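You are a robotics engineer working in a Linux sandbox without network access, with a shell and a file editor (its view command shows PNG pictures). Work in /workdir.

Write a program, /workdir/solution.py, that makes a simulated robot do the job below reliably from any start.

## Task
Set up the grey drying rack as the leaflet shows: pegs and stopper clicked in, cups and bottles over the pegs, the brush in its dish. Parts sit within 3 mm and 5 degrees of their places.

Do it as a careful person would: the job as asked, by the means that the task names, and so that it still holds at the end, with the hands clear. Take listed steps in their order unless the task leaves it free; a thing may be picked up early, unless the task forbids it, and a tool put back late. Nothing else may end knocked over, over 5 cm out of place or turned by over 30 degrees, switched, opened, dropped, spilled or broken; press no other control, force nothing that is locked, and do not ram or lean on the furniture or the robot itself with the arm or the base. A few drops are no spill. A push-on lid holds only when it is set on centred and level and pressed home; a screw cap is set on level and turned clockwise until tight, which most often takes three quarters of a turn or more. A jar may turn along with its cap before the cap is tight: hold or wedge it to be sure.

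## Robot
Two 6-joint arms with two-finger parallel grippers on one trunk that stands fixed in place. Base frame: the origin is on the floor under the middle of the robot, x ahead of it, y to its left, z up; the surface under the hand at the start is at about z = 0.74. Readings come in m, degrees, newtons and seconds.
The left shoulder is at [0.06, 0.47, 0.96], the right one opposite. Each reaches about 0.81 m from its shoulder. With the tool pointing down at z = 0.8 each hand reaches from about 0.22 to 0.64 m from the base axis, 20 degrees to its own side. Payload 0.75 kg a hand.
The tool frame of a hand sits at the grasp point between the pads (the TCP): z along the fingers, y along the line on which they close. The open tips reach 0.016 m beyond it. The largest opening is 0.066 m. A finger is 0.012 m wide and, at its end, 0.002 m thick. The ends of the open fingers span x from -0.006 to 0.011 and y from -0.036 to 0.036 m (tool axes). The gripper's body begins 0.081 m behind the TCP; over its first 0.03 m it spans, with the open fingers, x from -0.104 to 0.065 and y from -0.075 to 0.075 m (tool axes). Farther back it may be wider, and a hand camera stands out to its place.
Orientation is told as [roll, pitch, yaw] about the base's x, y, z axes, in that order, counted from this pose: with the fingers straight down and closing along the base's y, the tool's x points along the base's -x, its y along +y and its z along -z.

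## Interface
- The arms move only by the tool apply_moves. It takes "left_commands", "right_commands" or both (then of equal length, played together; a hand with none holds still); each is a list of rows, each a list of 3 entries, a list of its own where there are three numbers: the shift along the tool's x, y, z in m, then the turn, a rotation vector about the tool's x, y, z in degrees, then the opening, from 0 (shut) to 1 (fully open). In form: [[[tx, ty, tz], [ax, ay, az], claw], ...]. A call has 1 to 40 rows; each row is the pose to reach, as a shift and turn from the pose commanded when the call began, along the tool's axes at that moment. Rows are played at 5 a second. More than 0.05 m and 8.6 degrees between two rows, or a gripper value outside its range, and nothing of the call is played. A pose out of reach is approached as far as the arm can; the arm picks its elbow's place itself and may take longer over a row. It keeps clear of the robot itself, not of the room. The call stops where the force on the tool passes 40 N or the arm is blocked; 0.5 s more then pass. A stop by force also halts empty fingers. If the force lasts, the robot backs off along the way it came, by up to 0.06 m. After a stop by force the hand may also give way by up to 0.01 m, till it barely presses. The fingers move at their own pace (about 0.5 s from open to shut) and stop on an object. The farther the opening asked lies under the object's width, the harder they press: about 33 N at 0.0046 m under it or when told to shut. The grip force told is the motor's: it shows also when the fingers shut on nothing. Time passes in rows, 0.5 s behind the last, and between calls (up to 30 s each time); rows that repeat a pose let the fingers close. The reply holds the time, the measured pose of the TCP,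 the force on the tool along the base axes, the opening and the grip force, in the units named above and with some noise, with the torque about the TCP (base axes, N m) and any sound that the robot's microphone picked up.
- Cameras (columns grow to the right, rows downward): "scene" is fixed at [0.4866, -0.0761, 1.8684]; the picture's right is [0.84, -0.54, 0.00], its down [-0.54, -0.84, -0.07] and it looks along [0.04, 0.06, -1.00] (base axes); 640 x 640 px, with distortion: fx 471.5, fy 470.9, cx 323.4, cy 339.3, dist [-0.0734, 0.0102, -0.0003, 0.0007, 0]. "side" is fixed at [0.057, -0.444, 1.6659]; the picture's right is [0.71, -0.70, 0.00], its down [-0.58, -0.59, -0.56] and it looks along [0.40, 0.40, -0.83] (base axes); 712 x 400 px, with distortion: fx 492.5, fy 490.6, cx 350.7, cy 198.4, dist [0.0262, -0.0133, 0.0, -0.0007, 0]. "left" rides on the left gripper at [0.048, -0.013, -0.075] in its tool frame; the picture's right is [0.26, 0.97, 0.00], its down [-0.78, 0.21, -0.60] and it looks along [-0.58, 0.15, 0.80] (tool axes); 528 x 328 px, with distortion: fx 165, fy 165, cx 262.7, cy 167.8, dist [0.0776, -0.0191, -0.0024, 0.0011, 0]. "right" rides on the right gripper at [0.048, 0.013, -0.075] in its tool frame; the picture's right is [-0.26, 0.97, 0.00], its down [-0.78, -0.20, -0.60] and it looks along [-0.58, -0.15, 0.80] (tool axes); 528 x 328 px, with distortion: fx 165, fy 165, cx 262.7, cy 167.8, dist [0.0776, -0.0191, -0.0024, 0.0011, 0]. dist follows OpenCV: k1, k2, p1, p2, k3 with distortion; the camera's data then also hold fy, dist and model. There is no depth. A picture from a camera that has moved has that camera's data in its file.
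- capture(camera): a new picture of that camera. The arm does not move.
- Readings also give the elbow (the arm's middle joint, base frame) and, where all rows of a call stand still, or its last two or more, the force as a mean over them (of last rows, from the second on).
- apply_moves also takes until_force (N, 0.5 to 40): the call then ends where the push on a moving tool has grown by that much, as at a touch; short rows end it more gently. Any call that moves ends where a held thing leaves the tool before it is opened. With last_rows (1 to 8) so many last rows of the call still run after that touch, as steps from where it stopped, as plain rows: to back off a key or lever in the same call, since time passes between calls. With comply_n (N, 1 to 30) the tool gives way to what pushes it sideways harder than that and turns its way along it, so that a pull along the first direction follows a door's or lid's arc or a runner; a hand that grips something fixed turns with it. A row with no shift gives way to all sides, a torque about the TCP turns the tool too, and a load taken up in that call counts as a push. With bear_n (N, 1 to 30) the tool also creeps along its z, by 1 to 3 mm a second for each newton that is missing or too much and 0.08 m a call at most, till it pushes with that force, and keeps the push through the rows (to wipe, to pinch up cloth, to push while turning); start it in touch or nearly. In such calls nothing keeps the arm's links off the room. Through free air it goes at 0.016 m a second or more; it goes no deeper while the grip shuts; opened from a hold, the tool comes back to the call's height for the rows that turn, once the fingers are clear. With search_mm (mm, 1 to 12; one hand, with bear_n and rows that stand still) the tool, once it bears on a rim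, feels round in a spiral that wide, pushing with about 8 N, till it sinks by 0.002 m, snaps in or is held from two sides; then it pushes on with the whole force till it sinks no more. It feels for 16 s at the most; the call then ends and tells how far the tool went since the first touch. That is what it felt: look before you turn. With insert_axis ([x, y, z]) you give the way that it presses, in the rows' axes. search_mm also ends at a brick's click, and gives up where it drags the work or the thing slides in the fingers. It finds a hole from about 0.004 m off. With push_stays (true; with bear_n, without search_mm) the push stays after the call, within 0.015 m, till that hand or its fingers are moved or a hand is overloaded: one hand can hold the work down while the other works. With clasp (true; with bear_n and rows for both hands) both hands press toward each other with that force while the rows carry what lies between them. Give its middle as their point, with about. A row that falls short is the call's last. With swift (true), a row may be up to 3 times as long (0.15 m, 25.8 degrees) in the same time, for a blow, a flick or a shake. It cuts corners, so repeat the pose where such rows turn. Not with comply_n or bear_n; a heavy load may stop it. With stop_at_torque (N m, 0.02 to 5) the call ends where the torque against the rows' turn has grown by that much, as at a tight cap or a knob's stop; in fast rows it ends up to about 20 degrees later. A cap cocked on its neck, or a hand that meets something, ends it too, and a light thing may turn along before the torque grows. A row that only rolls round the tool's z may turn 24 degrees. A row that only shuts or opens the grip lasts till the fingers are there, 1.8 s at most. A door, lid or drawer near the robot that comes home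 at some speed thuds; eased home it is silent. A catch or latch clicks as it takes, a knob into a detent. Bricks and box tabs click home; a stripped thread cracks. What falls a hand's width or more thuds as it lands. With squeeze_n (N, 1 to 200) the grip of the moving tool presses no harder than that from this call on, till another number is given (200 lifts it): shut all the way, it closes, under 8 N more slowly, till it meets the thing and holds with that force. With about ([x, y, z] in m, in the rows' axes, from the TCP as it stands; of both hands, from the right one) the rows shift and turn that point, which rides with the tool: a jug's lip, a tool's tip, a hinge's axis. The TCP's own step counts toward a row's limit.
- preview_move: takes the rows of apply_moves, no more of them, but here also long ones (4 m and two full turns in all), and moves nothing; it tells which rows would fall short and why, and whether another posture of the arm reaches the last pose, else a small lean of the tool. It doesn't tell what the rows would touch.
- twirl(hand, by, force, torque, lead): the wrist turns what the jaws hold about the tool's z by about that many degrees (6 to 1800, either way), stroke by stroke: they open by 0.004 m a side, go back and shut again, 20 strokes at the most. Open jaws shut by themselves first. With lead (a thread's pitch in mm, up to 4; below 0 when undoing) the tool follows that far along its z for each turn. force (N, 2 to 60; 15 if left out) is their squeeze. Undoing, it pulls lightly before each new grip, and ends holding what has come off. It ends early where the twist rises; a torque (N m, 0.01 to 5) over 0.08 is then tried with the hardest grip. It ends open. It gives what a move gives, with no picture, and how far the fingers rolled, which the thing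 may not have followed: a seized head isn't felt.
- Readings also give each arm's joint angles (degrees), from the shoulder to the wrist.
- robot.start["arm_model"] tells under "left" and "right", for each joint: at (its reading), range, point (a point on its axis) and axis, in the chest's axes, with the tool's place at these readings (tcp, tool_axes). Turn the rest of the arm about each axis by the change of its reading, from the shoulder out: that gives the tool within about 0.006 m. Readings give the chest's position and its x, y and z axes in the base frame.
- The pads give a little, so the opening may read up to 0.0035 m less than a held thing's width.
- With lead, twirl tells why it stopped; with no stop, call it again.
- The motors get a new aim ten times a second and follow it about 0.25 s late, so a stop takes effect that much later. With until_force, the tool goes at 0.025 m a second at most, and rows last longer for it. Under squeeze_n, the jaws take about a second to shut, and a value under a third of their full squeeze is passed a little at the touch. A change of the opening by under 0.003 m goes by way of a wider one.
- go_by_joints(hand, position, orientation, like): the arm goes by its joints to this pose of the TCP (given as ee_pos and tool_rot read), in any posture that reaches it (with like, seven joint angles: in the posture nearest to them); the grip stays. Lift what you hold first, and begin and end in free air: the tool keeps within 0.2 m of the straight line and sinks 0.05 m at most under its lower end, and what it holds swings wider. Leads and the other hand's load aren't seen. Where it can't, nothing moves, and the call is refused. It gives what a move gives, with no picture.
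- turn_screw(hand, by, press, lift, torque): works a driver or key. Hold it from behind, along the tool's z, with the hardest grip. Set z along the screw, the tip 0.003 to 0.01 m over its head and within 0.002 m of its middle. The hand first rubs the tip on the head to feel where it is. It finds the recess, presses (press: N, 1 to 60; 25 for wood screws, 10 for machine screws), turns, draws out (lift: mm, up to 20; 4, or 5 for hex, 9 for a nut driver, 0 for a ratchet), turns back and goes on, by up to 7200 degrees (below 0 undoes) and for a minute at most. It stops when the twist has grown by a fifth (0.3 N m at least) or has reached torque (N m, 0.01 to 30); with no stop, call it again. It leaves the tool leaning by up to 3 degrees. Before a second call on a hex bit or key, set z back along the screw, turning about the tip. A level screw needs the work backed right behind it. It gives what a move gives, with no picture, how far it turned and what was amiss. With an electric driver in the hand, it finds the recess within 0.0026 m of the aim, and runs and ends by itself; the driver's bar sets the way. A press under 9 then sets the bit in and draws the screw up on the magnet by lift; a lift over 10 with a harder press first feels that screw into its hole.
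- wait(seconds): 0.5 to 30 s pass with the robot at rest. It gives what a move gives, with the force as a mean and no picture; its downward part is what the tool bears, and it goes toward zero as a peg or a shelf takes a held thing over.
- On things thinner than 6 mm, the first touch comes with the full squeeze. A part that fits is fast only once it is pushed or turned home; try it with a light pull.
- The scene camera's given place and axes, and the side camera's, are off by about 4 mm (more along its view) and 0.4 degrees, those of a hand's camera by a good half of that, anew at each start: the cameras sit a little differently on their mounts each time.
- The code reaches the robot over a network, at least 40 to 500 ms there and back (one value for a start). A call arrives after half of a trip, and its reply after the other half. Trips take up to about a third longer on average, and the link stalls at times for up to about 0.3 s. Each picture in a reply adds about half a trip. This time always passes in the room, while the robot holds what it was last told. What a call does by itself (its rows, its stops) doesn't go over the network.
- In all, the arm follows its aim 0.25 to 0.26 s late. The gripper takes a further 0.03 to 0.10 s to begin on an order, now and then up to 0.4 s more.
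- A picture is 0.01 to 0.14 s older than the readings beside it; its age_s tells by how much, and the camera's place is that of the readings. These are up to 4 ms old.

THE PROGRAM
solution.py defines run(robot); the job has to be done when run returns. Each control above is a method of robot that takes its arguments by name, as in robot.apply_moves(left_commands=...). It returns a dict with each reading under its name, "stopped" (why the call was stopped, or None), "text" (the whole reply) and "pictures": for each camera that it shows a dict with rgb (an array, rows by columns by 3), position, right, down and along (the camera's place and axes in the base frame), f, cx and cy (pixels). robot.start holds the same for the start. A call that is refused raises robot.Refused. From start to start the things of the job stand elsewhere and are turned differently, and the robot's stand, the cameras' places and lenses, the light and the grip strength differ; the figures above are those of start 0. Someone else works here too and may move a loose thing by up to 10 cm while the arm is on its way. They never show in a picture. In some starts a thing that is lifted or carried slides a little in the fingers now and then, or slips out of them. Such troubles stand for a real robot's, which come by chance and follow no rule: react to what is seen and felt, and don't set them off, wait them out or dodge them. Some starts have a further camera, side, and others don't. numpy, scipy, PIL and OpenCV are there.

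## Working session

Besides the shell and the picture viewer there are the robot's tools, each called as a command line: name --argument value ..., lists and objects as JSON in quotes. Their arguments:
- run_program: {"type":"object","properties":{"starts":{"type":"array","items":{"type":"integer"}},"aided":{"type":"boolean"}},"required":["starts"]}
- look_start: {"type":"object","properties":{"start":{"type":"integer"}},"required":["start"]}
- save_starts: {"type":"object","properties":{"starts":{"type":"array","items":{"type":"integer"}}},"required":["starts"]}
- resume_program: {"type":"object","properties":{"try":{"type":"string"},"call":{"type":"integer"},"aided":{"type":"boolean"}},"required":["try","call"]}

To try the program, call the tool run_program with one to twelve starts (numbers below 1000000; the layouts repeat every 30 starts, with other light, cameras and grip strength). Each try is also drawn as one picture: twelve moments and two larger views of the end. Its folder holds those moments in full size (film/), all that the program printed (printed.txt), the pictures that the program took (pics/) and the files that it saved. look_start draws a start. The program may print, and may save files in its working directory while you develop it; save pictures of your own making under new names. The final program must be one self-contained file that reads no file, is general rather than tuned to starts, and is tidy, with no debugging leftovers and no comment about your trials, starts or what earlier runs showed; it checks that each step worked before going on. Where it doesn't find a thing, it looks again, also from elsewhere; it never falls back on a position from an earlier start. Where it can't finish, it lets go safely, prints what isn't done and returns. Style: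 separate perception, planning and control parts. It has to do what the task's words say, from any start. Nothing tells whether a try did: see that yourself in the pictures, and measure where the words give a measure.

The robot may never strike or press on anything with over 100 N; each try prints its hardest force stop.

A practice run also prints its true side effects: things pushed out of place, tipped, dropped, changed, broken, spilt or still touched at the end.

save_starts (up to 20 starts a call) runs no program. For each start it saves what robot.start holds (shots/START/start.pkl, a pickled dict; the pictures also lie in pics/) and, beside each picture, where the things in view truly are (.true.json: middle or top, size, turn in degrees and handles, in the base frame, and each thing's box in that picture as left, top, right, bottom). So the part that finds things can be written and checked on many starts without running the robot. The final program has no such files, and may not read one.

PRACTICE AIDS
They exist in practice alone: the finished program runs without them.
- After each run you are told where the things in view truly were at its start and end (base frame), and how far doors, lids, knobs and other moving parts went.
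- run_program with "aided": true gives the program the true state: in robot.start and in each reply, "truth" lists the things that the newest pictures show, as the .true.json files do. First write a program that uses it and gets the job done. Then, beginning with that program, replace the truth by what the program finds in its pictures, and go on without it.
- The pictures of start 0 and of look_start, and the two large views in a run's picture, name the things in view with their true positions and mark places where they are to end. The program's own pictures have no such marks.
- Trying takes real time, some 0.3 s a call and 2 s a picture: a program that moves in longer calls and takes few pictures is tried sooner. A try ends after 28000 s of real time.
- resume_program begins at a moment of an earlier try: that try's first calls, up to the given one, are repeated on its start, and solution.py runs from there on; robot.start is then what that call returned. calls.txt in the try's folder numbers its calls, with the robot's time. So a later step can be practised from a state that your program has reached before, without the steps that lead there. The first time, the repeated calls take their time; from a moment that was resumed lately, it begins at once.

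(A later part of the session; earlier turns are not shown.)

```bash
cd /workdir && cat src/20_vision.py src/22_things.py
```

```text
# ----------------------------------------------------------------------------
# Perception: pictures, outlines and model fitting
# ----------------------------------------------------------------------------

class View:
    """A picture together with its lens and the camera's pose (x right, y down, z along)."""

    def __init__(self, picture, pose=None, gains=(1.0, 1.0, 1.0)):
        self.rgb = np.asarray(picture["rgb"], np.float32) * np.asarray(gains, np.float32)
        self.height, self.width = self.rgb.shape[:2]
        self.focal = np.array([picture["f"], picture.get("fy", picture["f"])], float)
        self.centre = np.array([picture["cx"], picture["cy"]], float)
        self.dist = np.array(picture.get("dist", np.zeros(5)), float)
        self.pose = pose or stated_pose(picture)
        self.blind = np.zeros((self.height, self.width), np.uint8)
        self.likenesses = {}

    def likeness(self, colour):
        """How well each pixel falls within a colour's ranges, from 0 to 1."""
        if colour not in self.likenesses:
            rgb = cv2.GaussianBlur(self.rgb, (0, 0), 0.6)
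            hue, saturation, value = np.moveaxis(cv2.cvtColor(rgb / 255, cv2.COLOR_RGB2HSV), -1, 0)
            first, last, palest, deepest, darkest = colour
            room = [((last - first) / 2 - np.abs(wrap(hue - (first + last) / 2))) / 4,
                    (saturation - palest) / 0.08, (deepest - saturation) / 0.08, (value - darkest) / 0.12]
            likeness = np.clip(np.minimum.reduce(room) + 0.5, 0, 1).astype(np.float32)
            if colour is PALE:
                likeness *= whiter_than_ground(rgb)
            else:
                likeness[within_patches(likeness > 0.5) & (value > 0.62) & (saturation < palest + 0.04)] = 1
            self.likenesses[colour] = likeness
        return self.likenesses[colour]

    def project(self, points, pose=None):
        pose = pose or self.pose
        local = (np.asarray(points, float) - pose.p) @ pose.R
        xy = local[..., :2] / np.maximum(local[..., 2:], 1e-3)
        radius = np.maximum(np.linalg.norm(xy, axis=-1, keepdims=True), 1e-9)
        x, y = np.moveaxis(xy * np.minimum(1.0, 1.9 / radius), -1, 0)   # the lens model holds up to here
        k1, k2, p1, p2, k3 = self.dist
        r2 = x * x + y * y
        gain = 1 + r2 * (k1 + r2 * (k2 + r2 * k3))
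        bent = np.stack([x * gain + 2 * p1 * x * y + p2 * (r2 + 2 * x * x),
                         y * gain + 2 * p2 * x * y + p1 * (r2 + 2 * y * y)], -1)
        return bent * np.clip(radius / 1.9, 1.0, 8.0) * self.focal + self.centre

    def rays(self, pixels):
        K = np.array([[self.focal[0], 0, self.centre[0]], [0, self.focal[1], self.centre[1]], [0, 0, 1]])
        flat = cv2.undistortPointsIter(np.asarray(pixels, float).reshape(-1, 1, 2), K, self.dist,
                                       None, None, (3, 30, 1e-8)).reshape(-1, 2)
        return unit(np.c_[flat, np.ones(len(flat))] @ self.pose.R.T)

    def on_plane(self, pixels, z):
        rays = self.rays(pixels)
        return self.pose.p + rays * ((z - self.pose.p[2]) / rays[:, 2:])

    def depth(self, points):
        return (np.asarray(points, float) - self.pose.p) @ self.pose.axis

    def inside(self, pixels, margin=2):
        return np.all((pixels >= margin) & (pixels <= [self.width - 1 - margin, self.height - 1 - margin]), -1)

    def lookup(self, image, pixels):
        index = np.clip(np.rint(pixels).astype(int), 0, [self.width - 1, self.height - 1])
        return image[index[..., 1], index[..., 0]]

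    def sample(self, pixels):
        """Colours at a two-dimensional array of pixels."""
        pixels = pixels.astype(np.float32)
        return cv2.remap(self.rgb, pixels[..., 0], pixels[..., 1], cv2.INTER_LINEAR,
                         borderMode=cv2.BORDER_REPLICATE)

    def fill(self, image, points, value):
        """Paint the convex hull of some points into an image."""
        if self.depth(points).max() > 0.005:
            hull = cv2.convexHull(np.rint(self.project(points) * 16).astype(np.int32))
            cv2.fillConvexPoly(image, hull, value, shift=4)


def whiter_than_ground(rgb):
    """From 0 to 1: how clearly each pixel is less yellow, or much brighter, than what lies around it."""
    ground = cv2.medianBlur(np.clip(rgb, 1, 255).astype(np.uint8), 71).astype(np.float32)
    bluer = rgb[..., 2] / np.maximum(rgb[..., 0], 1) - ground[..., 2] / ground[..., 0]
    brighter = rgb.min(2) / ground.min(2) - 1
    return np.clip(np.maximum(bluer / 0.05, brighter / 0.4) - 0.5, 0, 1)


def within_patches(mask):
    """The convex hulls of a mask's patches, which take in the glare on them."""
    hulls = np.zeros(mask.shape, np.uint8)
    for outline in cv2.findContours(mask.astype(np.uint8), cv2.RETR_EXTERNAL, cv2.CHAIN_APPROX_SIMPLE)[0]:
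        if cv2.contourArea(outline) > 20:
            cv2.fillConvexPoly(hulls, cv2.convexHull(outline), 1)
    return hulls > 0


def stated_pose(picture):
    axes = np.array([picture["right"], picture["down"], picture["along"]], float).T
    return Pose(picture["position"], Rotation.from_matrix(axes).as_matrix())


def circle(radius, z, count=24):
    angle = np.linspace(0, 2 * np.pi, count, endpoint=False)
    return np.c_[radius * np.cos(angle), radius * np.sin(angle), np.full(count, z)]


def draw_solid(view, image, shape, pose, value):
    rings = [pose.apply(circle(r, z)) for r, z in shape.profile]
    for lower, upper in zip(rings, rings[1:]):
        view.fill(image, np.vstack([lower, upper]), value)


def solid_outline(view, shape, pose, spacing=2.5):
    """Points of a turned solid that lie on its outline, and their outward normals, in its own frame."""
    eye = pose.inverse().apply(view.pose.p)
    away, facing = np.hypot(eye[0], eye[1]), np.arctan2(eye[1], eye[0])
    pitch = spacing * max(view.depth(middle_of(shape, pose)), 0.05) / view.focal[0]
    profile = np.vstack([[0, shape.profile[0, 1]], shape.profile, [0, shape.profile[-1, 1]]])
    along = np.diff(profile, axis=0)
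    faces = unit(np.c_[along[:, 1], -along[:, 0]])
    points, normals = [], []
    for (r, z), below, above in zip(profile[1:-1], faces, faces[1:]):
        if below[0] * above[1] - below[1] * above[0] <= 0:
            continue
        angle = np.linspace(0, 2 * np.pi, max(12, int(2 * np.pi * r / pitch)), endpoint=False)
        seen = [face[0] * (away * np.cos(angle) - r) + face[1] * (eye[2] - z) for face in (below, above)]
        edge = seen[0] * seen[1] < 0
        normal = unit(np.outer(np.abs(seen[1][edge]), below) + np.outer(np.abs(seen[0][edge]), above))
        points.append(np.c_[np.full(edge.sum(), r), angle[edge], np.full(edge.sum(), z)])
        normals.append(normal)
    for (r, z), step, face in zip(profile, along, faces):
        if abs(face[0]) < 1e-6 or away < 1e-6:
            continue
        cosine = (r - face[1] * (eye[2] - z) / face[0]) / away
        if abs(cosine) < 1:
            count = max(1, int(np.hypot(*step) / pitch))
            share = (np.arange(count) + 0.5) / count
            for angle in (np.arccos(cosine), -np.arccos(cosine)):
                points.append(np.c_[r + share * step[0], np.full(count, angle), z + share * step[1]])
                normals.append(np.tile(face, (count, 1)))
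    (r, angle, z), normals = np.vstack(points).T, np.vstack(normals)
    c, s = np.cos(angle + facing), np.sin(angle + facing)
    return np.c_[r * c, r * s, z], np.c_[normals[:, 0] * c, normals[:, 0] * s, normals[:, 1]]


class Marks:
    """Model points (in a body's frame) where the picture should show an edge, or a dark line of some width."""

    def __init__(self, view, pose, points, normals, contrast, line=0.0, weight=1.0):
        self.points, self.contrast, self.line, self.weight = points, np.array(contrast, np.float32), line, weight
        world, outward = pose.apply(points), normals @ pose.R.T
        self.pixels = view.project(world)
        along = unit(np.cross(world - view.pose.p, outward))
        tangent = unit(view.project(world + 1e-4 * along) - self.pixels)
        across = np.c_[-tangent[:, 1], tangent[:, 0]]
        scale = np.sum(across * (view.project(world + 1e-4 * outward) - self.pixels), 1) / 1e-4
        self.across = across * np.sign(scale)[:, None]
        self.flank = np.clip(np.abs(scale) * line + 3, 4, 12).astype(int)
        self.keep((view.depth(world) > 0.02) & view.inside(self.pixels, 3) & (view.lookup(view.blind, self.pixels) == 0))

    def keep(self, chosen):
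        self.points, self.pixels = self.points[chosen], self.pixels[chosen]
        self.across, self.flank = self.across[chosen], self.flank[chosen]
        return self

    def __len__(self):
        return len(self.points)

    def response(self, view, reach):
        """How well each place across each mark looks like it, in half-pixel steps up to reach."""
        margin = int(self.flank.max()) if self.line else 2
        steps = np.arange(-2 * reach - margin, 2 * reach + margin + 1) * 0.5
        line = self.pixels[:, None] + steps[None, :, None] * self.across[:, None]
        side = np.c_[-self.across[:, 1], self.across[:, 0]][:, None]
        tone = (view.sample(line - side) + view.sample(line) + view.sample(line + side)) @ self.contrast.T / 3
        if not self.line:
            return ((tone[:, :-4] + tone[:, 1:-3] - tone[:, 3:-1] - tone[:, 4:]) / 2).max(2)
        row, middle, flank = np.arange(len(tone))[:, None], margin + np.arange(4 * reach + 1), self.flank[:, None]
        left, right = tone[row, middle - flank], tone[row, middle + flank]
        core = (tone[row, middle - flank // 3] + tone[row, middle] + tone[row, middle + flank // 3]) / 3
        return ((left + right) / 2 - core - 0.4 * np.abs(left - right)).max(2)

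    def measure(self, view, reach):
        """Offset of the best match across each mark, and how far it can be trusted (0 to 1)."""
        score = self.response(view, reach)
        steps = (np.arange(score.shape[1]) - 2 * reach) * 0.5
        peak = np.zeros_like(score, bool)
        peak[:, 1:-1] = (score[:, 1:-1] >= score[:, :-2]) & (score[:, 1:-1] > score[:, 2:])
        rating = np.where(peak, np.sqrt(np.maximum(score, 0)) * np.exp(-0.5 * (steps / reach) ** 2), 0)
        best = np.clip(rating.argmax(1), 1, score.shape[1] - 2)
        row = np.arange(len(score))
        left, top, right = score[row, best - 1], score[row, best], score[row, best + 1]
        fine = 0.5 * (left - right) / np.minimum(left - 2 * top + right, -1e-6)
        floor = 1.5 if self.line else 4.0
        trust = np.clip(top / floor - 1, 0, 3) / 3 * (rating[row, best] > 0)
        return steps[best] + 0.5 * np.clip(fine, -1, 1), trust


def solid_marks(view, shape, pose, cover=None, seat=None):
    """Marks on the visible outline of a solid; seat is its pose within a larger body at pose."""
    place = pose if seat is None else pose @ seat
    points, normals = solid_outline(view, shape, place)
    if seat is not None:
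        points, normals = seat.apply(points), normals @ seat.R.T
    marks = Marks(view, pose, points, normals, shape.contrast)
    own = np.zeros_like(view.blind)
    draw_solid(view, own, shape, place, 1)
    marks.keep(view.lookup(own, marks.pixels + 1.8 * marks.across) == 0)
    if cover is not None:
        marks.keep(view.lookup(cover, marks.pixels) == 0)
    return marks


def cover_of(view, things, grow=2):
    """Mask of what the (shape, pose) pairs hide."""
    image = np.zeros_like(view.blind)
    for shape, pose in things:
        if view.depth(middle_of(shape, pose)) > 0.02:
            draw_solid(view, image, shape, pose, 1)
    return cv2.dilate(image, np.ones((2 * grow + 1, 2 * grow + 1), np.uint8))


def cover_before(view, pose, things):
    """Mask of what may hide a thing at pose: nearer things, and the near wall of one that it stands in."""
    away = lambda other: np.linalg.norm((other.p - view.pose.p)[:2])
    around = lambda other: np.linalg.norm((other.p - pose.p)[:2]) < 0.015
    image = cover_of(view, [(shape, other) for shape, other in things if away(other) < away(pose) and not around(other)])
    for shape, other in things:
        if shape in (DISH, RING) and around(other):
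            rings = [other.apply(circle(shape.radius - WALL - 0.001, shape.height + 0.001)),
                     other.apply(circle(shape.radius, 0))]
            for k in np.nonzero((rings[1] - other.p)[:, :2] @ unit((view.pose.p - other.p)[:2]) > -0.01)[0]:
                view.fill(image, np.array([ring[k - n] for ring in rings for n in (0, 1)]), 1)
    return image


def best_shift(view, groups, reach):
    """The shift in the picture, up to reach pixels, that lays most marks on fitting edges."""
    grid = np.arange(-reach, reach + 1.0)
    shifts = np.stack(np.meshgrid(grid, grid), -1).reshape(-1, 2)
    shifts = shifts[np.hypot(*shifts.T) <= reach]
    total = np.zeros(len(shifts))
    for marks in groups:
        if len(marks) and not marks.line:
            score = np.sqrt(np.clip(marks.response(view, reach), 0, 40))
            index = np.rint(2 * (marks.across @ shifts.T + reach)).astype(int)
            total += marks.weight * np.take_along_axis(score, index, 1).sum(0)
    return shifts[np.argmax(total * (1 - 0.1 * np.sum(shifts ** 2, 1) / reach ** 2))]


class Fit:
    """A fitted pose, with the share of its marks that the picture confirms and its information matrix."""

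    def __init__(self, pose, support=0.0, count=0, information=None):
        self.pose, self.support, self.count = pose, support, count
        self.information = np.zeros((6, 6)) if information is None else information

    def good(self, support=0.5, count=12):
        return self.support >= support and self.count >= count


def fit_pose(view, marks_at, prior, spread, search=0, reaches=(4, 3, 2, 2), begin=None):
    """Move a body from its prior pose until its marks lie on the picture's edges.

    marks_at(pose) lists its marks, spread holds the prior's six standard deviations, and
    search is how many pixels far to look for it first."""
    pose = begin or prior
    stiffness = np.diag(1.0 / np.asarray(spread, float) ** 2)

    def jacobian(world):
        here = view.project(world)
        moves = [np.tile(e, (len(world), 1)) for e in np.eye(3)] + [np.cross(e, world - pose.p) for e in np.eye(3)]
        return here, np.stack([(view.project(world + 1e-5 * m) - here) / 1e-5 for m in moves], -1)

    if search:
        groups = [m for m in marks_at(pose) if len(m)]
        if not groups:
            return Fit(pose)
        shift = best_shift(view, groups, search)
        J = jacobian(pose.apply(np.vstack([m.points for m in groups])))[1].mean(0)
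        pose = pose.nudged(np.linalg.solve(25 * J.T @ J + stiffness, 25 * J.T @ shift))
    for reach in reaches:
        groups = [m for m in marks_at(pose) if len(m)]
        if sum(map(len, groups)) < 6:
            return Fit(pose)
        offset, trust = (np.concatenate(x) for x in zip(*[m.measure(view, reach) for m in groups]))
        points, across = np.vstack([m.points for m in groups]), np.vstack([m.across for m in groups])
        found = np.vstack([m.pixels for m in groups]) + offset[:, None] * across
        weight = np.concatenate([np.full(len(m), m.weight) for m in groups])
        for scale in (reach / 2, reach / 3, reach / 4):
            here, J = jacobian(pose.apply(points))
            miss = np.sum((found - here) * across, 1)
            J = np.einsum("ni,nij->nj", across, J)
            w = weight * trust / (1 + (miss / scale) ** 2) ** 2
            information = J.T @ (w[:, None] * J)
            pose = pose.nudged(np.linalg.solve(information + stiffness,
                                               J.T @ (w * miss) + stiffness @ pose.step_to(prior)))
    hits = (np.abs(miss) < 1.0) & (trust > 0.15)
    return Fit(pose, float(np.average(hits, weights=weight)), int(hits.sum()), information)
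def finger_sides(gap):
    return [(np.array([1, sign, 1]), np.array([0, sign * gap / 2, 0])) for sign in (-1, 1)]


def blind_fingers(view, tool, gap):
    """Mark the part of a hand's picture that its own fingers hide."""
    for flip, shift in finger_sides(gap):
        for hull in FINGER_HULLS:
            view.fill(view.blind, tool.apply(hull * flip + shift), 1)
    view.blind = cv2.dilate(view.blind, np.ones((5, 5), np.uint8))


def finger_marks(view, pose, gap):
    """Marks on the straight edges of the wide open fingers."""
    points, normals = [], []
    eye = pose.inverse().apply(view.pose.p)
    for flip, shift in finger_sides(gap):
        corners = FINGER_EDGE * flip + shift
        for a, b, share in zip(corners, corners[1:], (np.linspace(0.1, 0.95, 20), np.linspace(0.3, 0.7, 3),
                                                      np.linspace(0.08, 0.8, 20))):
            normal = unit(np.cross(b - a, a - eye))
            normal *= np.sign(normal @ ((a + b) - (corners[0] + corners[3])))
            points.append(a + share[:, None] * (b - a))
            normals.append(np.tile(normal, (len(share), 1)))
    return [Marks(view, pose, np.vstack(points), np.vstack(normals), [DARK])]


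def on_rack(xy, z=0.0):
    return Pose([xy[0], xy[1], z])


def rack_marks(view, pose, fixed, cover=None, ribs=True):
    """Marks of the rack; fixed lists the (shape, pose on the rack) of all that stands on it."""
    placed = sorted(((shape, pose @ seat, seat) for shape, seat in fixed),
                    key=lambda item: np.linalg.norm((item[1].p - view.pose.p)[:2]))
    cover = np.zeros_like(view.blind) if cover is None else cover.copy()
    groups = []
    for shape, place, seat in placed:
        if view.depth(place.p) > 0.03 and view.inside(view.project(place.p), -40):
            if shape in LANDMARKS:
                groups.append(solid_marks(view, shape, pose, cover, seat))
                groups[-1].weight = LANDMARKS[shape]
            cover |= cover_of(view, [(shape, place)])
    eye = pose.inverse().apply(view.pose.p)
    points, normals = [], []
    for across in (0, 1):
        for sign in (-1, 1):
            run = np.arange(-RACK_HALF[1 - across] + 0.015, RACK_HALF[1 - across] - 0.014, 0.008)
            side = np.zeros((len(run), 3))
            side[:, across], side[:, 1 - across] = sign * RACK_HALF[across], run
            side[:, 2] = -RACK_FLOOR if sign * eye[across] > RACK_HALF[across] else RACK_RIM
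            points.append(side)
            normals.append(np.tile(sign * np.eye(3)[across], (len(run), 1)))
    lines = [Marks(view, pose, np.vstack(points), np.vstack(normals), [(-0.6, -0.4, 0.3)], weight=0.3)]
    if ribs:
        x, y = np.meshgrid(np.linspace(-0.105, 0.105, 22), RIB_PITCH * np.arange(-12, 13))
        points = np.c_[x.ravel(), y.ravel(), np.zeros(x.size)]
        marks = Marks(view, pose, points, np.tile([0.0, 1.0, 0.0], (len(points), 1)), [BRIGHT], line=RIB_WIDTH)
        beside = view.project(pose.apply(marks.points + [0, RIB_PITCH, 0])) - marks.pixels
        lines.append(marks.keep(np.sum(beside * marks.across, 1) > 6))
    return groups + [marks.keep(view.lookup(cover, marks.pixels) == 0) for marks in lines]


def fit_solid(view, shape, guess, spread, search, cover=None, shifts=((0.0, 0.0, 0.0),)):
    """The best fit of a turned solid, begun from some shifts of a guess."""
    return max((fit_pose(view, lambda pose: [solid_marks(view, shape, pose, cover)], guess.shifted(shift), spread, search)
                for shift in shifts), key=lambda fit: fit.support)


def bright_spots(view, largest):
    """Pixels of small bright things, up to largest pixels across, on a dark ground."""
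    grey = cv2.GaussianBlur(view.rgb.min(2), (0, 0), 0.8)
    ground = cv2.morphologyEx(grey, cv2.MORPH_OPEN, np.ones((largest, largest), np.uint8))
    mask = (grey > 1.35 * ground + 12) & (view.blind == 0)
    count, _, stats, centres = cv2.connectedComponentsWithStats(mask.astype(np.uint8))
    w, h, area = stats[1:, 2], stats[1:, 3], stats[1:, 4]
    return centres[1:][(area >= 4) & (area > 0.5 * w * h) & (np.maximum(w, h) < 2.3 * np.minimum(w, h))]


def aim_at_studs(view, studs):
    """The turn of a roughly known camera that lays the given studs on bright spots; None if none does."""
    spots = bright_spots(view, 25)
    if len(spots) < 4:
        return None
    seen, wanted = view.rays(spots), unit(studs - view.pose.p)
    pairs = np.argwhere(wanted @ seen.T > np.cos(np.radians(12)))
    best, best_score = None, 3.5
    for index, (i, a) in enumerate(pairs):
        for j, b in pairs[:index]:
            if i != j and a != b and abs(angle_between(wanted[i], wanted[j]) - angle_between(seen[a], seen[b])) < 2.5:
                turn = Rotation.align_vectors(wanted[[i, j]], seen[[a, b]])[0]
                miss = np.linalg.norm(wanted[:, None] - turn.apply(seen), axis=2)
                score = np.exp(-(miss.min(1) / 0.035) ** 2).sum() - (turn.magnitude() / 0.2) ** 2
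                if score > best_score:
                    near = miss.min(1) < 0.06
                    best, best_score = (studs[near], spots[miss.argmin(1)[near]]), score
    if best is None:
        return None
    spread = np.r_[0.02, 0.02, 0.01, 0.1, 0.1, 0.1]
    step = least_squares(lambda s: np.r_[(view.project(best[0], view.pose.nudged(s * spread)) - best[1]).ravel(), s],
                         np.zeros(6), loss="soft_l1").x
    return view.pose.nudged(step * spread)
```

```bash
cd /workdir && cat src/23_scene.py src/25_calib.py src/27_world.py
```

```text
MAP_STEP = 0.003
MAP = np.stack(np.meshgrid(np.arange(0.08, 0.86, MAP_STEP), np.arange(-0.7, 0.7, MAP_STEP), indexing="ij"), -1)


def blob_map(view, shape, z):
    """For each place of the map, how much the picture shows the middle of this kind of thing at height z."""
    if shape.colour is None:
        grey = cv2.GaussianBlur(view.rgb.min(2), (0, 0), 0.7)
        ground = cv2.morphologyEx(grey, cv2.MORPH_OPEN, np.ones((9, 9), np.uint8))
        likeness = np.clip((grey - ground) / (ground + 10) - 0.1, 0, 0.8) * 2
    else:
        likeness = view.likeness(shape.colour)
    points = np.dstack([MAP, np.full(MAP.shape[:2], z)])
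    pixels = view.project(points)
    plan = view.lookup(likeness * (view.blind == 0), pixels) * (view.inside(pixels) & (view.depth(points) > 0.05))
    size = max(shape.radius, 0.2 * shape.height) / MAP_STEP
    return cv2.GaussianBlur(plan, (0, 0), 0.55 * size) - cv2.GaussianBlur(plan, (0, 0), 1.3 * size)


def agreement(view, shape, pose, cover=None):
    """By how much a thing's colour fills its silhouette more than the surroundings, and the share in sight."""
    body = np.zeros_like(view.blind)
    draw_solid(view, body, shape, pose, 1)
    clear = view.blind == 0 if cover is None else (view.blind == 0) & (cover == 0)
    width = 2 * int(2 + np.sqrt(body.sum()) / 12) + 1
    near = cv2.dilate(body, np.ones((3, 3), np.uint8))
    inner, outer = (body > 0) & clear, (cv2.dilate(near, np.ones((width, width), np.uint8)) > near) & clear
    if inner.sum() < 12 or outer.sum() < 6:
        return 0.0, 0.0
    likeness = view.likeness(shape.colour)
    return float(likeness[inner].mean() - likeness[outer].mean()), float(inner.sum() / body.sum())


def fit_loose(view, shape, guess, doubt, search, cover=None):
    """Fit a loose thing whose place is known to within doubt; one that stands upright is kept so."""
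    height = 0.0005 if view.depth(guess.p) > 0.4 else 0.002
    return fit_solid(view, shape, guess, [doubt, doubt, height] + [0.1 if guess.lean > 1 else 1e-4] * 3, search, cover)


def rating_of(view, shape, fit, cover):
    """Above zero where both the colour and the outline bear a fit out."""
    filled, in_sight = agreement(view, shape, fit.pose, cover)
    if in_sight < 0.5 or filled < 0.25 or fit.support < 0.4:
        return -1.0
    return filled + fit.support - (1.2 if shape.colour is PALE else 0.9)


def behind_leaflet(view, point):
    """Whether the leaflet, whose drawings look like the parts, stands between the camera and a point."""
    near, far = (p[0] - LEAFLET_FOOT - LEAFLET_SLOPE * (p[2] - TABLE_Z) for p in (view.pose.p, point))
    y = view.pose.p[1] + (point[1] - view.pose.p[1]) * near / (near - far)
    return far > -0.02 and abs(y) < LEAFLET_HALF + 0.015


def candidates(view, shape, z, cover):
    """Places on the table where the middle of this kind of thing may be at height z, the likeliest first."""
    score = blob_map(view, shape, z) * np.all((MAP > TABLE[0]) & (MAP < TABLE[1]), -1)
    peaks = (score == cv2.dilate(score, np.ones((7, 7), np.uint8))) & (score > 0.06)
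    places = MAP[peaks][np.argsort(-score[peaks])]
    return [xy for xy in places if not view.lookup(cover, view.project([*xy, z])) and not behind_leaflet(view, [*xy, z])][:24]


def find_standing(view, shape, cover, ground_at):
    """Upright things of one kind, as (rating, pose) pairs."""
    fits = [fit_loose(view, shape, Pose([*xy, ground_at(xy)]), 0.02, 9, cover)
            for xy in candidates(view, shape, TRAY_Z + shape.height / 2, cover)]
    return [(rating_of(view, shape, fit, cover), fit.pose) for fit in fits]


def laid_on_colour(view, shape, pose, evidence, reach):
    """Shift a pose level, by up to reach, to where its silhouette takes in most evidence: (sum, pose)."""
    body, middle = np.zeros_like(view.blind), middle_of(shape, pose)
    draw_solid(view, body, shape, pose, 1)
    x, y, w, h = cv2.boundingRect(body)
    if not w:
        return -np.inf, pose
    n = int(min(reach * view.focal[0] / max(view.depth(middle), 0.05), 70)) + 1
    around = cv2.copyMakeBorder(evidence, n, n, n, n, cv2.BORDER_CONSTANT)[y:y + h + 2 * n, x:x + w + 2 * n]
    _, total, _, corner = cv2.minMaxLoc(cv2.matchTemplate(around, body[y:y + h, x:x + w].astype(np.float32), cv2.TM_CCORR))
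    return total, pose.shifted(view.on_plane(view.project(middle) + corner - n, middle[2])[0] - middle)


def find_fallen(view, shape, xy, cover, ground_at):
    """A thing near a place, in whatever attitude it has come to rest: (rating, pose)."""
    evidence = np.where((view.blind > 0) | (cover > 0), -0.1, view.likeness(shape.colour) - 0.5).astype(np.float32)
    attitudes = ([(0, 0), (180, 0)] + [(lean, towards) for lean in (15, 35, 60) for towards in range(0, 360, 30)]
                 + [(shape.lying_lean, towards) for towards in range(0, 360, 15)])
    rated = []
    for lean, towards in attitudes:
        total, place = 0.0, xy
        for reach in (0.025 + 0.35 * shape.height, 0.008):
            pose = resting(shape, np.array([*place, ground_at(place)]), lean, towards)
            total, pose = laid_on_colour(view, shape, pose, evidence, reach)
            place = middle_of(shape, pose)[:2]
        rated.append((total, pose))
    guesses = [pose for _, pose in rated[:1] + sorted(rated[1:], key=lambda item: -item[0])[:7]]
    fits = [fit_loose(view, shape, fit_loose(view, shape, pose, 0.01, 3, cover).pose, 0.01, 0, cover) for pose in guesses]
    usual = lambda lean: 0.15 if lean < 1 else 0.05 if abs(lean - shape.lying_lean) < 8 else 0.0
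    rating, pose = max(((rating_of(view, shape, fit, cover) + usual(fit.pose.lean), fit.pose) for fit in fits),
                       key=lambda item: item[0])
    return rating - usual(pose.lean), Pose(pose.p, leaning(pose.lean, heading(pose.axis)) if pose.lean > 4 else None)


def find_rack(view, fixed):
    """The rack's pose in the scene picture, from the pattern of what stands on it; None if it is not there."""
    fixed = [(shape, seat) for shape, seat in fixed if shape in LANDMARKS]
    maps = {shape: np.tanh(cv2.dilate(blob_map(view, shape, TABLE_Z + RACK_FLOOR + 0.6 * shape.height), None) / 0.4)
            for shape in {shape for shape, _ in fixed}}
    best, place = 0.0, None
    for yaw in np.arange(-36, 37, 2.0):
        total = sum(np.roll(maps[shape], -np.rint((rot_z(yaw) @ seat.p)[:2] / MAP_STEP).astype(int), (0, 1))
                    for shape, seat in fixed)
        total[(np.abs(MAP[..., 0] - 0.46) > 0.2) | (np.abs(MAP[..., 1]) > 0.2)] = 0
        index = np.unravel_index(total.argmax(), total.shape)
        if total[index] > best:
            best, place = total[index], Pose([*MAP[index], TABLE_Z + RACK_FLOOR], rot_z(yaw))
    return place if best > 0.3 * len(fixed) else None


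def lying_flat(rack):
    return Pose([*rack.p[:2], TABLE_Z + RACK_FLOOR], rot_z(rack.yaw))


def fit_rack(view, guess, fixed, doubt, search, cover=None, ribs=True):
    """Fit the rack, lying flat, whose place is known to within doubt."""
    guess, spread = lying_flat(guess), [doubt, doubt, 0.001, 0.003, 0.003, 6 * doubt]
    fit = fit_pose(view, lambda pose: rack_marks(view, pose, fixed, cover, False), guess, spread, search, (4, 3))
    return fit_pose(view, lambda pose: rack_marks(view, pose, fixed, cover, ribs), guess, spread, 0, (3, 2, 2), fit.pose)


def grey_balance(view, rack):
    """The gains that give the bare rack's floor its true colour."""
    x, y = np.meshgrid(np.linspace(-0.11, 0.11, 30), np.linspace(-0.15, 0.15, 40))
    pixels = view.project(rack.apply(np.stack([x, y, np.zeros_like(x)], -1)))
    return RACK_GREY / np.median(view.sample(pixels)[view.inside(pixels) & (view.lookup(view.blind, pixels) == 0)], 0)


def blind_arm(view, chain, q):
    """Mark what an arm hides from a fixed camera."""
    ball = np.vstack([circle(0.05, z, 8) for z in (-0.03, 0.03)])
    tool, joints = chain.forward(q)[0], chain.joint_places(q)
    for a, b in ((joints[1], joints[2]), (joints[2], joints[4]), (joints[4], tool.p - 0.1 * tool.axis)):
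        view.fill(view.blind, np.vstack([a + ball, b + ball]), 1)
    for low, high in HAND_BOXES + [((-0.025, -0.06, -0.08), (0.025, 0.06, 0.016))]:
        view.fill(view.blind, tool.apply(box_corners(np.array(low) - 0.012, np.array(high) + 0.012)), 1)
class Calibration:
    """Where an arm's tool and camera truly are, given what its motors read.

    The unknowns are the joints' zeros, their give under the arm's weight, the place of the
    base and the turn of the camera on its mount. Each sighting of a known body refines them."""

    SPREAD = np.r_[np.radians([1.5, 1.0, 1.0, 2.5, 2.5, 2.5]), 0.02, 0.04, 0.1, 0.1,
                   0.010, 0.010, 0.002, np.radians([0.3, 0.3, 0.3])]
    PLAY = np.r_[0.0006, 0.0006, 0.0006, np.radians([0.15, 0.15, 0.15])]

    def __init__(self, chain, mount):
        self.chain, self.stated_mount, self.mount = chain, mount, mount
        self.values = np.zeros(len(self.SPREAD))
        self.sightings = []

    @property
    def base(self):
        return self.values[10:13]

    def afresh(self):
        """A calibration that knows only where the camera is mounted."""
        fresh = Calibration(self.chain, self.stated_mount)
        fresh.mount = self.mount
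        return fresh

    def _load(self, q):
        tool, J = self.chain.forward(q)
        return J.T @ np.r_[-UP, np.cross(-0.1 * tool.axis, -UP)]

    def _solve(self, q, load):
        """True tool pose, true camera pose, and the Jacobian of the joints."""
        give = np.r_[0, self.values[6:10], 0] * load
        tool, J = self.chain.forward(q + self.values[:6] + give)
        tool = tool.shifted(self.base)
        return tool, (tool @ self.mount) @ Pose(R=rot(self.values[13:])), J

    def tool(self, q):
        return self._solve(q, self._load(q))[0]

    def camera(self, q):
        return self._solve(q, self._load(q))[1]

    def joints_for(self, goal, seed):
        """The readings at which the tool is truly at goal."""
        q = self.chain.inverse(goal.shifted(-self.base), seed) - self.values[:6]
        return q - np.r_[0, self.values[6:10], 0] * self._load(q)

    def learn(self, q, camera, fit, truth, doubt):
        """Take in a fit, made from the given camera pose, of a body that is within doubt of truth."""
        blur = np.diag(np.asarray(doubt, float) ** 2)
        lever = fit.pose.p - camera.p
        carry = np.block([[np.eye(3), np.cross(lever, np.eye(3))], [np.zeros((3, 3)), np.eye(3)]])
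        blur += carry @ np.diag(self.PLAY ** 2) @ carry.T
        weight = fit.information @ np.linalg.inv(np.eye(6) + blur @ fit.information)
        self.sightings.append((q, self._load(q), camera.inverse() @ fit.pose, truth, weight))
        for _ in range(2):
            normal = np.diag(self.SPREAD ** -2.0)
            pull = -normal @ self.values
            for q, load, seen, truth, weight in self.sightings:
                tool, camera, J = self._solve(q, load)
                body = camera @ seen
                J = np.vstack([J[:3] + np.cross(J[3:].T, body.p - tool.p).T, J[3:]])
                turn = np.vstack([np.cross(camera.R.T, body.p - camera.p).T, camera.R])
                A = np.c_[J, (J * load)[:, 1:5], np.eye(6)[:, :3], turn]
                miss = body.step_to(truth)
                damping = 1 / (1 + (miss @ weight @ miss / 40) ** 2) if len(self.sightings) > 3 else 1.0
                normal += damping * A.T @ weight @ A
                pull += damping * A.T @ weight @ miss
            self.values += np.linalg.solve(normal, pull)
class Thing:
    """A loose part, where it was last seen."""

    def __init__(self, shape, pose):
        self.shape, self.pose = shape, pose


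class World:
    """What is known of the table: the rack, what is on it, and the parts still loose."""

    def __init__(self):
        self.rack = None
        self.fitted = []
        self.loose = []

    def on_rack(self):
        """The (shape, pose on the rack) of all that can be seen standing on it."""
        layers = [(STUD, on_rack(xy)) for xy in STUDS] + [(DRAIN, on_rack(DRAIN_AT)), (RING, on_rack(RING_AT))] + self.fitted
        return [(shape, seat) for k, (shape, seat) in enumerate(layers)
                if not any(np.linalg.norm((seat.p - other.p)[:2]) < 0.01 and above.radius > shape.radius
                           for above, other in layers[k + 1:])]

    def loose_things(self, but=None):
        return [(thing.shape, thing.pose) for thing in self.loose if thing is not but]

    def obstacles(self, but=None):
        return [(shape, self.rack @ seat) for shape, seat in self.on_rack()] + self.loose_things(but)

    def over_rack(self, point):
        return bool(np.all(np.abs(self.rack.inverse().apply([*point[:2], TABLE_Z])[:2]) < RACK_HALF))

    def ground_at(self, xy):
        if self.over_rack(xy):
            return TABLE_Z + RACK_FLOOR
        return TRAY_Z if xy[0] > 0.39 and abs(xy[1]) > 0.19 else TABLE_Z

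    def steps_left(self):
        return [(shape, Pose(place)) for shape, place in LEAFLET
                if not any(shape is other and np.linalg.norm(place - seat.p) < 0.02 for other, seat in self.fitted)]

    def loose_of(self, shape):
        """The loose parts of a kind; of these only the ones on the rack, if there are any."""
        things = sorted((thing for thing in self.loose if thing.shape is shape), key=lambda thing: thing.pose.p[0])
        return [thing for thing in things if self.over_rack(thing.pose.p)] or things

    def fit(self, thing, seat):
        self.loose.remove(thing)
        self.fitted.append((thing.shape, seat))

    def unfit(self, shape, seat):
        """Count a fitted part as loose again."""
        self.fitted = [item for item in self.fitted if item[1] is not seat]
        self.loose.append(Thing(shape, self.rack @ seat))

    def survey(self, view, adding=False):
        """Find the loose parts afresh in a picture, keeping those that it cannot show, or only add to them."""
        wanted = [shape for shape, _ in self.steps_left()]
        found = []
        for shape in dict.fromkeys(wanted):
            cover = cover_of(view, [(other, self.rack @ seat) for other, seat in self.fitted
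                                    if other.colour == shape.colour or other not in (SHORT_PEG, TALL_PEG, DISH)], 1)
            found += [(rating, Thing(shape, pose)) for rating, pose in find_standing(view, shape, cover, self.ground_at)]
            found += [(100.0 if adding else 0.1, thing) for thing in self.loose if thing.shape is shape
                      and (adding or agreement(view, shape, thing.pose, cover)[1] < 0.7)]
        self.loose = []
        for rating, thing in sorted(found, key=lambda item: -item[0] * item[1].shape.radius ** 2):
            if thing.shape in wanted and not any(
                    np.linalg.norm((thing.pose.p - pose.p)[:2]) < thing.shape.radius + shape.radius - 0.008
                    for shape, pose in self.loose_things()):
                wanted.remove(thing.shape)
                self.loose.append(thing)
```

```bash
cd /workdir && cat src/30_plan.py src/40_control.py
```

```text
# ----------------------------------------------------------------------------
# Planning: grasps and paths that are within reach and clear of things
# ----------------------------------------------------------------------------

LONGEST_STRETCH = 0.594
EASY_STRETCH = 0.565
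HOVER = 0.012


def edge_points(corners, spacing):
    """Points spread over the lines between all pairs of corners."""
    points = np.vstack([np.linspace(a, b, 2 + int(np.linalg.norm(b - a) / spacing))
                        for i, a in enumerate(corners) for b in corners[:i]])
    return points[np.unique(np.rint(points / spacing), axis=0, return_index=True)[1]]


FINGER_POINTS = np.vstack([edge_points(hull, 0.008) for hull in FINGER_HULLS] + FINGER_HULLS)
BODY_POINTS = np.vstack([np.vstack([edge_points(box_corners(*box), 0.014), box_corners(*box)]) for box in HAND_BOXES])


def hand_points(gap):
    return np.vstack([BODY_POINTS] + [FINGER_POINTS * flip + shift for flip, shift in finger_sides(gap)])


def solid_points(shape):
    heights = np.union1d(shape.profile[:, 1], np.arange(0, shape.height, 0.015))
    return np.vstack([circle(np.interp(z, *shape.profile.T[::-1]), z, 12) for z in heights])


def distance_to_things(points, things):
    """The least distance from some points to the (shape, pose) pairs; zero where they touch."""
    least, low, high = 1.0, points.min(0), points.max(0)
    for shape, pose in things:
        middle = pose.p + pose.axis * shape.height / 2
        if np.linalg.norm(middle - np.clip(middle, low, high)) > np.hypot(shape.radius, shape.height / 2) + 0.04:
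            continue
        local = pose.inverse().apply(points)
        r, z = np.hypot(local[:, :1], local[:, 1:2]), local[:, 2:]
        lower, upper = shape.profile[:-1], shape.profile[1:]
        beside = np.maximum(r - np.maximum(lower[:, 0], upper[:, 0]), 0)
        beyond = np.maximum(np.maximum(z - upper[:, 1], lower[:, 1] - z), 0)
        least = min(least, float(np.hypot(beside, beyond).min()))
    return least


def distance_to_room(points):
    """The least distance from some points to the robot's platform and the leaflet, less a margin."""
    x, y, z = points.T
    platform = np.maximum(x - PLATFORM_EDGE, z - PLATFORM_Z)
    leaflet = np.maximum((LEAFLET_FOOT + LEAFLET_SLOPE * (z - TABLE_Z) - x) * 0.86, np.abs(y) - LEAFLET_HALF)
    return float(min(platform.min(), leaflet.min())) - 0.008


def room_for(points, poses, things):
    """The least clearance of points that ride with the tool through some poses."""
    placed = [pose.apply(points) for pose in poses]
    return min(min(distance_to_things(p, things), distance_to_room(p)) for p in placed)


def between(a, b, shares):
    step = a.step_to(b)
    return [a.nudged(share * step) for share in shares]


def along(waypoints, spacing=0.02):
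    """Poses close together on the straight lines through some waypoints."""
    poses = []
    for a, b in zip(waypoints, waypoints[1:]):
        step = a.step_to(b)
        count = 1 + int((np.linalg.norm(step[:3]) + 0.1 * np.linalg.norm(step[3:])) / spacing)
        poses += between(a, b, np.arange(1, count + 1) / count)
    return poses


def backed_off(pose, distance):
    return pose.shifted(-distance * pose.axis)


def grasp_pose(shape, foot, azimuth, tilt):
    """The tool's pose for holding an upright thing whose foot is at the given point."""
    R = tool_axes(azimuth, tilt)
    return Pose(foot + shape.grip_height * UP - R @ [PAD_MIDDLE, 0, shape.grip_depth], R)


def stand_off(shape, tilt):
    """How far back from its grasp the fingertips are clear of a thing."""
    c, s = np.cos(np.radians(tilt)), np.sin(np.radians(tilt))
    over = (shape.height - shape.grip_height + 0.014) / c
    return 0.018 - shape.grip_depth + min(over, (shape.radius + 0.014) / max(s, 0.01))


def best_azimuth(arm, shape, foot, tilt, lift, things):
    """The cheapest way for an arm to hold an upright thing at this tilt: (cost, azimuth), or None."""
    outward = heading(foot - arm.chain.shoulder)
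    points, best = hand_points(FULL_GAP), None
    for turn in (0, -15, 15, -30, 30, -50, 50, -70, 70, -90, 90, -115, 115):
        cost = (turn / 45) ** 2
        if best and best[0] <= cost:
            break
        grasp = grasp_pose(shape, foot, outward + turn, tilt)
        poses = [grasp, backed_off(grasp, stand_off(shape, tilt) / 2), grasp.raised(lift)]
        stretch = max(map(arm.stretch, poses))
        if stretch > LONGEST_STRETCH or not arm.reaches(grasp):
            continue
        room = room_for(points, poses, things)
        if room > 0.003:
            cost += (max(stretch - EASY_STRETCH, 0) / 0.02) ** 2 + (max(0.016 - room, 0) / 0.006) ** 2
            if not best or cost < best[0]:
                best = (cost, outward + turn)
    return best


class Transfer:
    """How one arm takes an upright thing from one place to another."""

    def __init__(self, cost, arm, tilt, azimuths):
        self.cost, self.arm, self.tilt = cost, arm, tilt
        self.take_azimuth, self.put_azimuth = azimuths


def plan_transfer(arms, shape, source, target, lift, things):
    """The cheapest Transfer between two foot points, or None; lift is how far it is lowered at the end."""
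    best = None
    for arm in arms:
        for tilt in (20, 15, 25, 10, 30, 35, 0, 40, 45, 50, 55, 60, -15):
            cost = ((tilt - 18) / 20) ** 2
            if best and best.cost <= cost:
                continue
            put = best_azimuth(arm, shape, target, tilt, lift, things)
            take = put and best_azimuth(arm, shape, source, tilt, 0.05, things)
            if take and (not best or cost + put[0] + take[0] < best.cost):
                best = Transfer(cost + put[0] + take[0], arm, tilt, (take[1], put[1]))
    return best


def free_spots(shape, spots, things):
    """Those of some places on the table where a thing can stand well clear of the others."""
    feet = [np.array([x, y, TABLE_Z]) for x, y in spots]
    return [foot for foot in feet if distance_to_things(solid_points(shape) + foot, things) > 0.035]


def in_way_of_rack(shape, pose, start, goal):
    """Whether the rack would meet a thing as it slides from start to goal."""
    return any(np.all(np.abs(rack.inverse().apply(pose.p)[:2]) < RACK_HALF + shape.radius + [0.025, 0.005])
               for rack in along([start, goal])) and pose.p[2] < TRAY_Z - 0.002


def within_reach(arm, pose):
    """The pose, drawn towards the shoulder as far as its reach demands."""
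    inward = unit((arm.chain.shoulder - pose.p) * [1, 1, 0])
    while arm.stretch(pose) > LONGEST_STRETCH + 0.002 and pose.p[2] < 1.3:
        pose = pose.shifted(0.002 * inward)
    return pose


def plan_route(arm, start, goal, points, lowest, things):
    """Waypoints from start to goal, up, across and down, no higher than clearance demands.

    points ride with the tool; none of them may cross below the height lowest."""
    floor = lowest - min(pose.apply(points)[:, 2].min() - pose.p[2] for pose in between(start, goal, (0, 0.5, 1)))
    ends = min(room_for(points, [start, goal], things), 0.02)
    best, best_room = None, -1.0
    for height in floor + np.arange(0, 0.21, 0.015):
        over = [within_reach(arm, pose.raised(max(height - pose.p[2], 0))) for pose in (start, goal)]
        crossing = along(over)
        away = [pose for pose in crossing if min(np.linalg.norm(pose.p - end.p) for end in over) > 0.04]
        room = min(room_for(points, over + crossing, things) + 0.02 - ends, room_for(points, away, things) if away else 1)
        if room > best_room + 0.001:
            best, best_room = over + [goal], room
        if room > 0.018:
            break
    return best
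# ----------------------------------------------------------------------------
# Control: soft arms with friction, steered by their readings
# ----------------------------------------------------------------------------

SAG = np.radians([0.0, -1.27, -0.45, 0.0, 0.0, 0.0])    # command minus reading, midway through the slack
SLACK = np.radians([0.1, 0.68, 0.15, 0.08, 0.08, 0.08])
FAST, STEADY, SLOW = 0.16, 0.09, 0.03                   # metres a second
ROW_TIME = 0.2
CREEP = 0.4                                             # outwards, for each metre that it is held up


class Arm:
    """One arm: what it reads, what it was last told, and where it truly is."""

    def __init__(self, start, side):
        self.side, self.sign = side, 1 if side == "left" else -1
        self.chain = Chain(start, side)
        mount = self.reading(start).inverse() @ stated_pose(start["pictures"][side])
        self.calibration = Calibration(self.chain, mount)
        self.read(start)
        self.aim, self.sag, self.opening = self.q.copy(), SAG.copy(), 1.0

    def reading(self, reply):
        return Pose(reply[self.side + "_ee_pos"], axes_of_reading(reply[self.side + "_tool_rot"]))

    def read(self, reply):
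        seed = np.radians(reply[self.side + "_joint angles"])[Chain.MOVING]
        self.q = self.chain.inverse(self.reading(reply), seed)
        self.gap = reply[self.side + "_finger_gap"]

    @property
    def pose(self):
        return self.calibration.tool(self.q)

    def stretch(self, pose):
        return self.chain.stretch(pose.shifted(-self.calibration.base))

    def reaches(self, pose):
        """Whether the pose lies within the joints' ranges, with the wrist bent the usual way."""
        seed = self.chain.rest.copy()
        seed[0] += np.radians(wrap(heading(pose.p - self.chain.shoulder) - heading(self.chain.tool.p - self.chain.shoulder))
                              ) * np.sign(self.chain.axes[0, 2])
        q = self.chain.inverse(pose, seed)
        return (np.all((q > self.chain.limits[:, 0] + 0.08) & (q < self.chain.limits[:, 1] - 0.08)) and q[4] > 0.15
                and np.abs(self.chain.forward(q)[0].step_to(pose)).max() < 1e-4)

    def aims_along(self, path):
        """Joint commands that lead through true poses, each joint's slack being taken up where it turns round."""
        q, lead, aims = self.q, self.aim - self.q, []
        for pose in path:
            target = self.calibration.joints_for(pose, q)
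            sag = SAG + (self.sag - SAG) * np.exp(-np.abs(target - self.q).max() / 0.3)
            lead = np.clip(lead + sag - self.sag + 12 * (target - q), sag - SLACK, sag + SLACK)
            aims.append(target + lead)
            q, self.sag = target, sag
        return aims

    def learn_slack(self, before, last_step):
        """After a free move, note where in its slack each joint has come to rest."""
        lead = self.aim - self.q
        moved = (np.abs(self.q - before) > 0.002) & ((self.q - before) * last_step > 0)
        self.sag = np.where(moved, lead - np.sign(last_step) * SLACK, np.clip(self.sag, lead - SLACK, lead + SLACK))

    def forget_command(self):
        """After a stop the robot has taken a new aim near where the arm is."""
        self.sag = SAG.copy()
        self.aim = self.q + SAG

    def rows_to(self, aims):
        base = self.chain.forward(self.aim)[0].inverse()
        steps = [base @ self.chain.forward(aim)[0] for aim in aims]
        return [[step.p.tolist(), np.degrees(rotvec(step.R)).tolist(), self.opening] for step in steps]


def timed(start, waypoints, speed):
    """One pose a row through the waypoints, starting and ending each leg gently."""
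    poses = []
    for a, b in zip([start] + waypoints, waypoints):
        step = a.step_to(b)
        length = max(np.linalg.norm(step[:3]), 0.3 * np.linalg.norm(step[3:]))
        if length > 0.0005 or b is waypoints[-1]:
            count = 1 + int(1.3 * length / (speed * ROW_TIME))
            t = np.arange(1, count + 1) / count
            poses += between(a, b, 0.4 * t + 0.6 * t * t * (3 - 2 * t))
    return poses


class Rig:
    """The robot's arms and cameras."""

    def __init__(self, robot):
        self.robot = robot
        self.left, self.right = self.arms = [Arm(robot.start, side) for side in ("left", "right")]
        self.gains = {}
        self.scene_shift = np.zeros(3)
        self.clicked = False

    def take_in(self, reply):
        for arm in self.arms:
            arm.read(reply)
        self.clicked |= any(line.startswith("heard") and ("snap" in line or "click" in line)
                            for line in reply["text"].splitlines())

    def picture(self, camera):
        return self.robot.capture(camera=camera)["pictures"][camera]

    def scene_view(self):
        picture = self.picture("scene")
        view = View(picture, stated_pose(picture).shifted(self.scene_shift), self.gains.get("scene", 1.0))
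        for arm in self.arms:
            blind_arm(view, arm.chain, arm.q)
        return view

    def hand_view(self, arm):
        picture = self.picture(arm.side)
        arm.q = arm.chain.inverse(stated_pose(picture) @ arm.calibration.stated_mount.inverse(), arm.q)
        view = View(picture, arm.calibration.camera(arm.q), self.gains.get(arm.side, 1.0))
        blind_fingers(view, arm.pose, arm.gap)
        return view

    def go_by_joints(self, arm, pose):
        """Go to a pose as the motors read it, after which the arm's command is known."""
        try:
            self.take_in(self.robot.go_by_joints(hand=arm.side, position=pose.p.tolist(),
                                                 orientation=reading_of_axes(pose.R).tolist()))
            arm.aim, arm.sag = arm.chain.inverse(pose, arm.q), SAG.copy()
        except self.robot.Refused:
            arm.forget_command()

    def play(self, aims):
        """Play joint commands, given for each arm that moves; tell why it stopped, if it did."""
        count = max(map(len, aims.values()))
        aims = {arm: own + own[-1:] * (count - len(own)) for arm, own in aims.items()}
        aims = self.spaced(aims)
        for first in range(0, len(next(iter(aims.values()))), 40):
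            part = {arm: own[first:first + 40] for arm, own in aims.items()}
            try:
                reply = self.robot.apply_moves(**{arm.side + "_commands": arm.rows_to(own) for arm, own in part.items()})
            except self.robot.Refused as refusal:
                return f"was refused its move ({refusal})"
            self.take_in(reply)
            for arm, own in part.items():
                arm.aim = own[-1]
            if reply["stopped"] or "short by" in reply["text"]:
                for arm in part:
                    arm.forget_command()
                return f"has stopped ({reply['stopped'] or 'out of reach'})"
        return None

    @staticmethod
    def spaced(aims):
        """The same commands, with rows put in where two lie too far apart for one step."""
        pieces = 1
        for arm, own in aims.items():
            poses = [arm.chain.forward(q)[0] for q in [arm.aim] + own]
            steps = np.array([a.step_to(b) for a, b in zip(poses, poses[1:])])
            size = np.maximum(np.linalg.norm(steps[:, :3], axis=1) / 0.046, np.linalg.norm(steps[:, 3:], axis=1) / 0.135)
            pieces = np.maximum(pieces, 1 + size.astype(int))
        return {arm: [a + (b - a) * (k + 1) / n for a, b, n in zip([arm.aim] + own, own, pieces) for k in range(n)]
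                for arm, own in aims.items()}

    def move_together(self, routes, speed=FAST, free=True):
        """Lead each given arm through its true waypoints; free tells that nothing will hold it up."""
        before = {arm: arm.q for arm in routes}
        paths = {arm: timed(arm.pose, waypoints, speed) for arm, waypoints in routes.items()}
        aims = {arm: arm.aims_along(path) for arm, path in paths.items()}
        last = {arm: own[-1] - ([arm.aim] + own)[-2] for arm, own in aims.items()}
        stopped = self.play({arm: own + own[-1:] for arm, own in aims.items()})
        if free and not stopped:
            for arm in routes:
                arm.learn_slack(before[arm], last[arm])
        return stopped

    def move(self, arm, *waypoints, speed=FAST, free=True):
        return self.move_together({arm: list(waypoints)}, speed, free)

    def settle(self, arm, goal, across=0.001, height=0.002, tries=5):
        """Correct until the tool is this close to goal; tell whether it is."""
        for attempt in range(tries + 1):
            miss = arm.pose.step_to(goal)
            if np.hypot(*miss[:2]) < across and abs(miss[2]) < height and np.linalg.norm(miss[3:]) < 0.015:
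                return True
            if attempt < tries:
                self.move(arm, goal, speed=SLOW)
        return False

    def bear_down(self, arm, goal, contact):
        """Aim at a goal that lies below a contact at the given height, allowing for the arm's outward creep."""
        inward = unit((arm.chain.shoulder - goal.p) * [1, 1, 0])
        return self.move(arm, goal.shifted(CREEP * max(contact - goal.p[2], 0) * inward), speed=SLOW, free=False)

    def set_gap(self, arm, gap):
        """Move the fingers, the joints resting in the middle of their slack so that they do not creep."""
        arm.opening = float(np.clip(gap / FULL_GAP, 0, 1))
        return self.play({arm: [arm.q + arm.sag] * 3})
```

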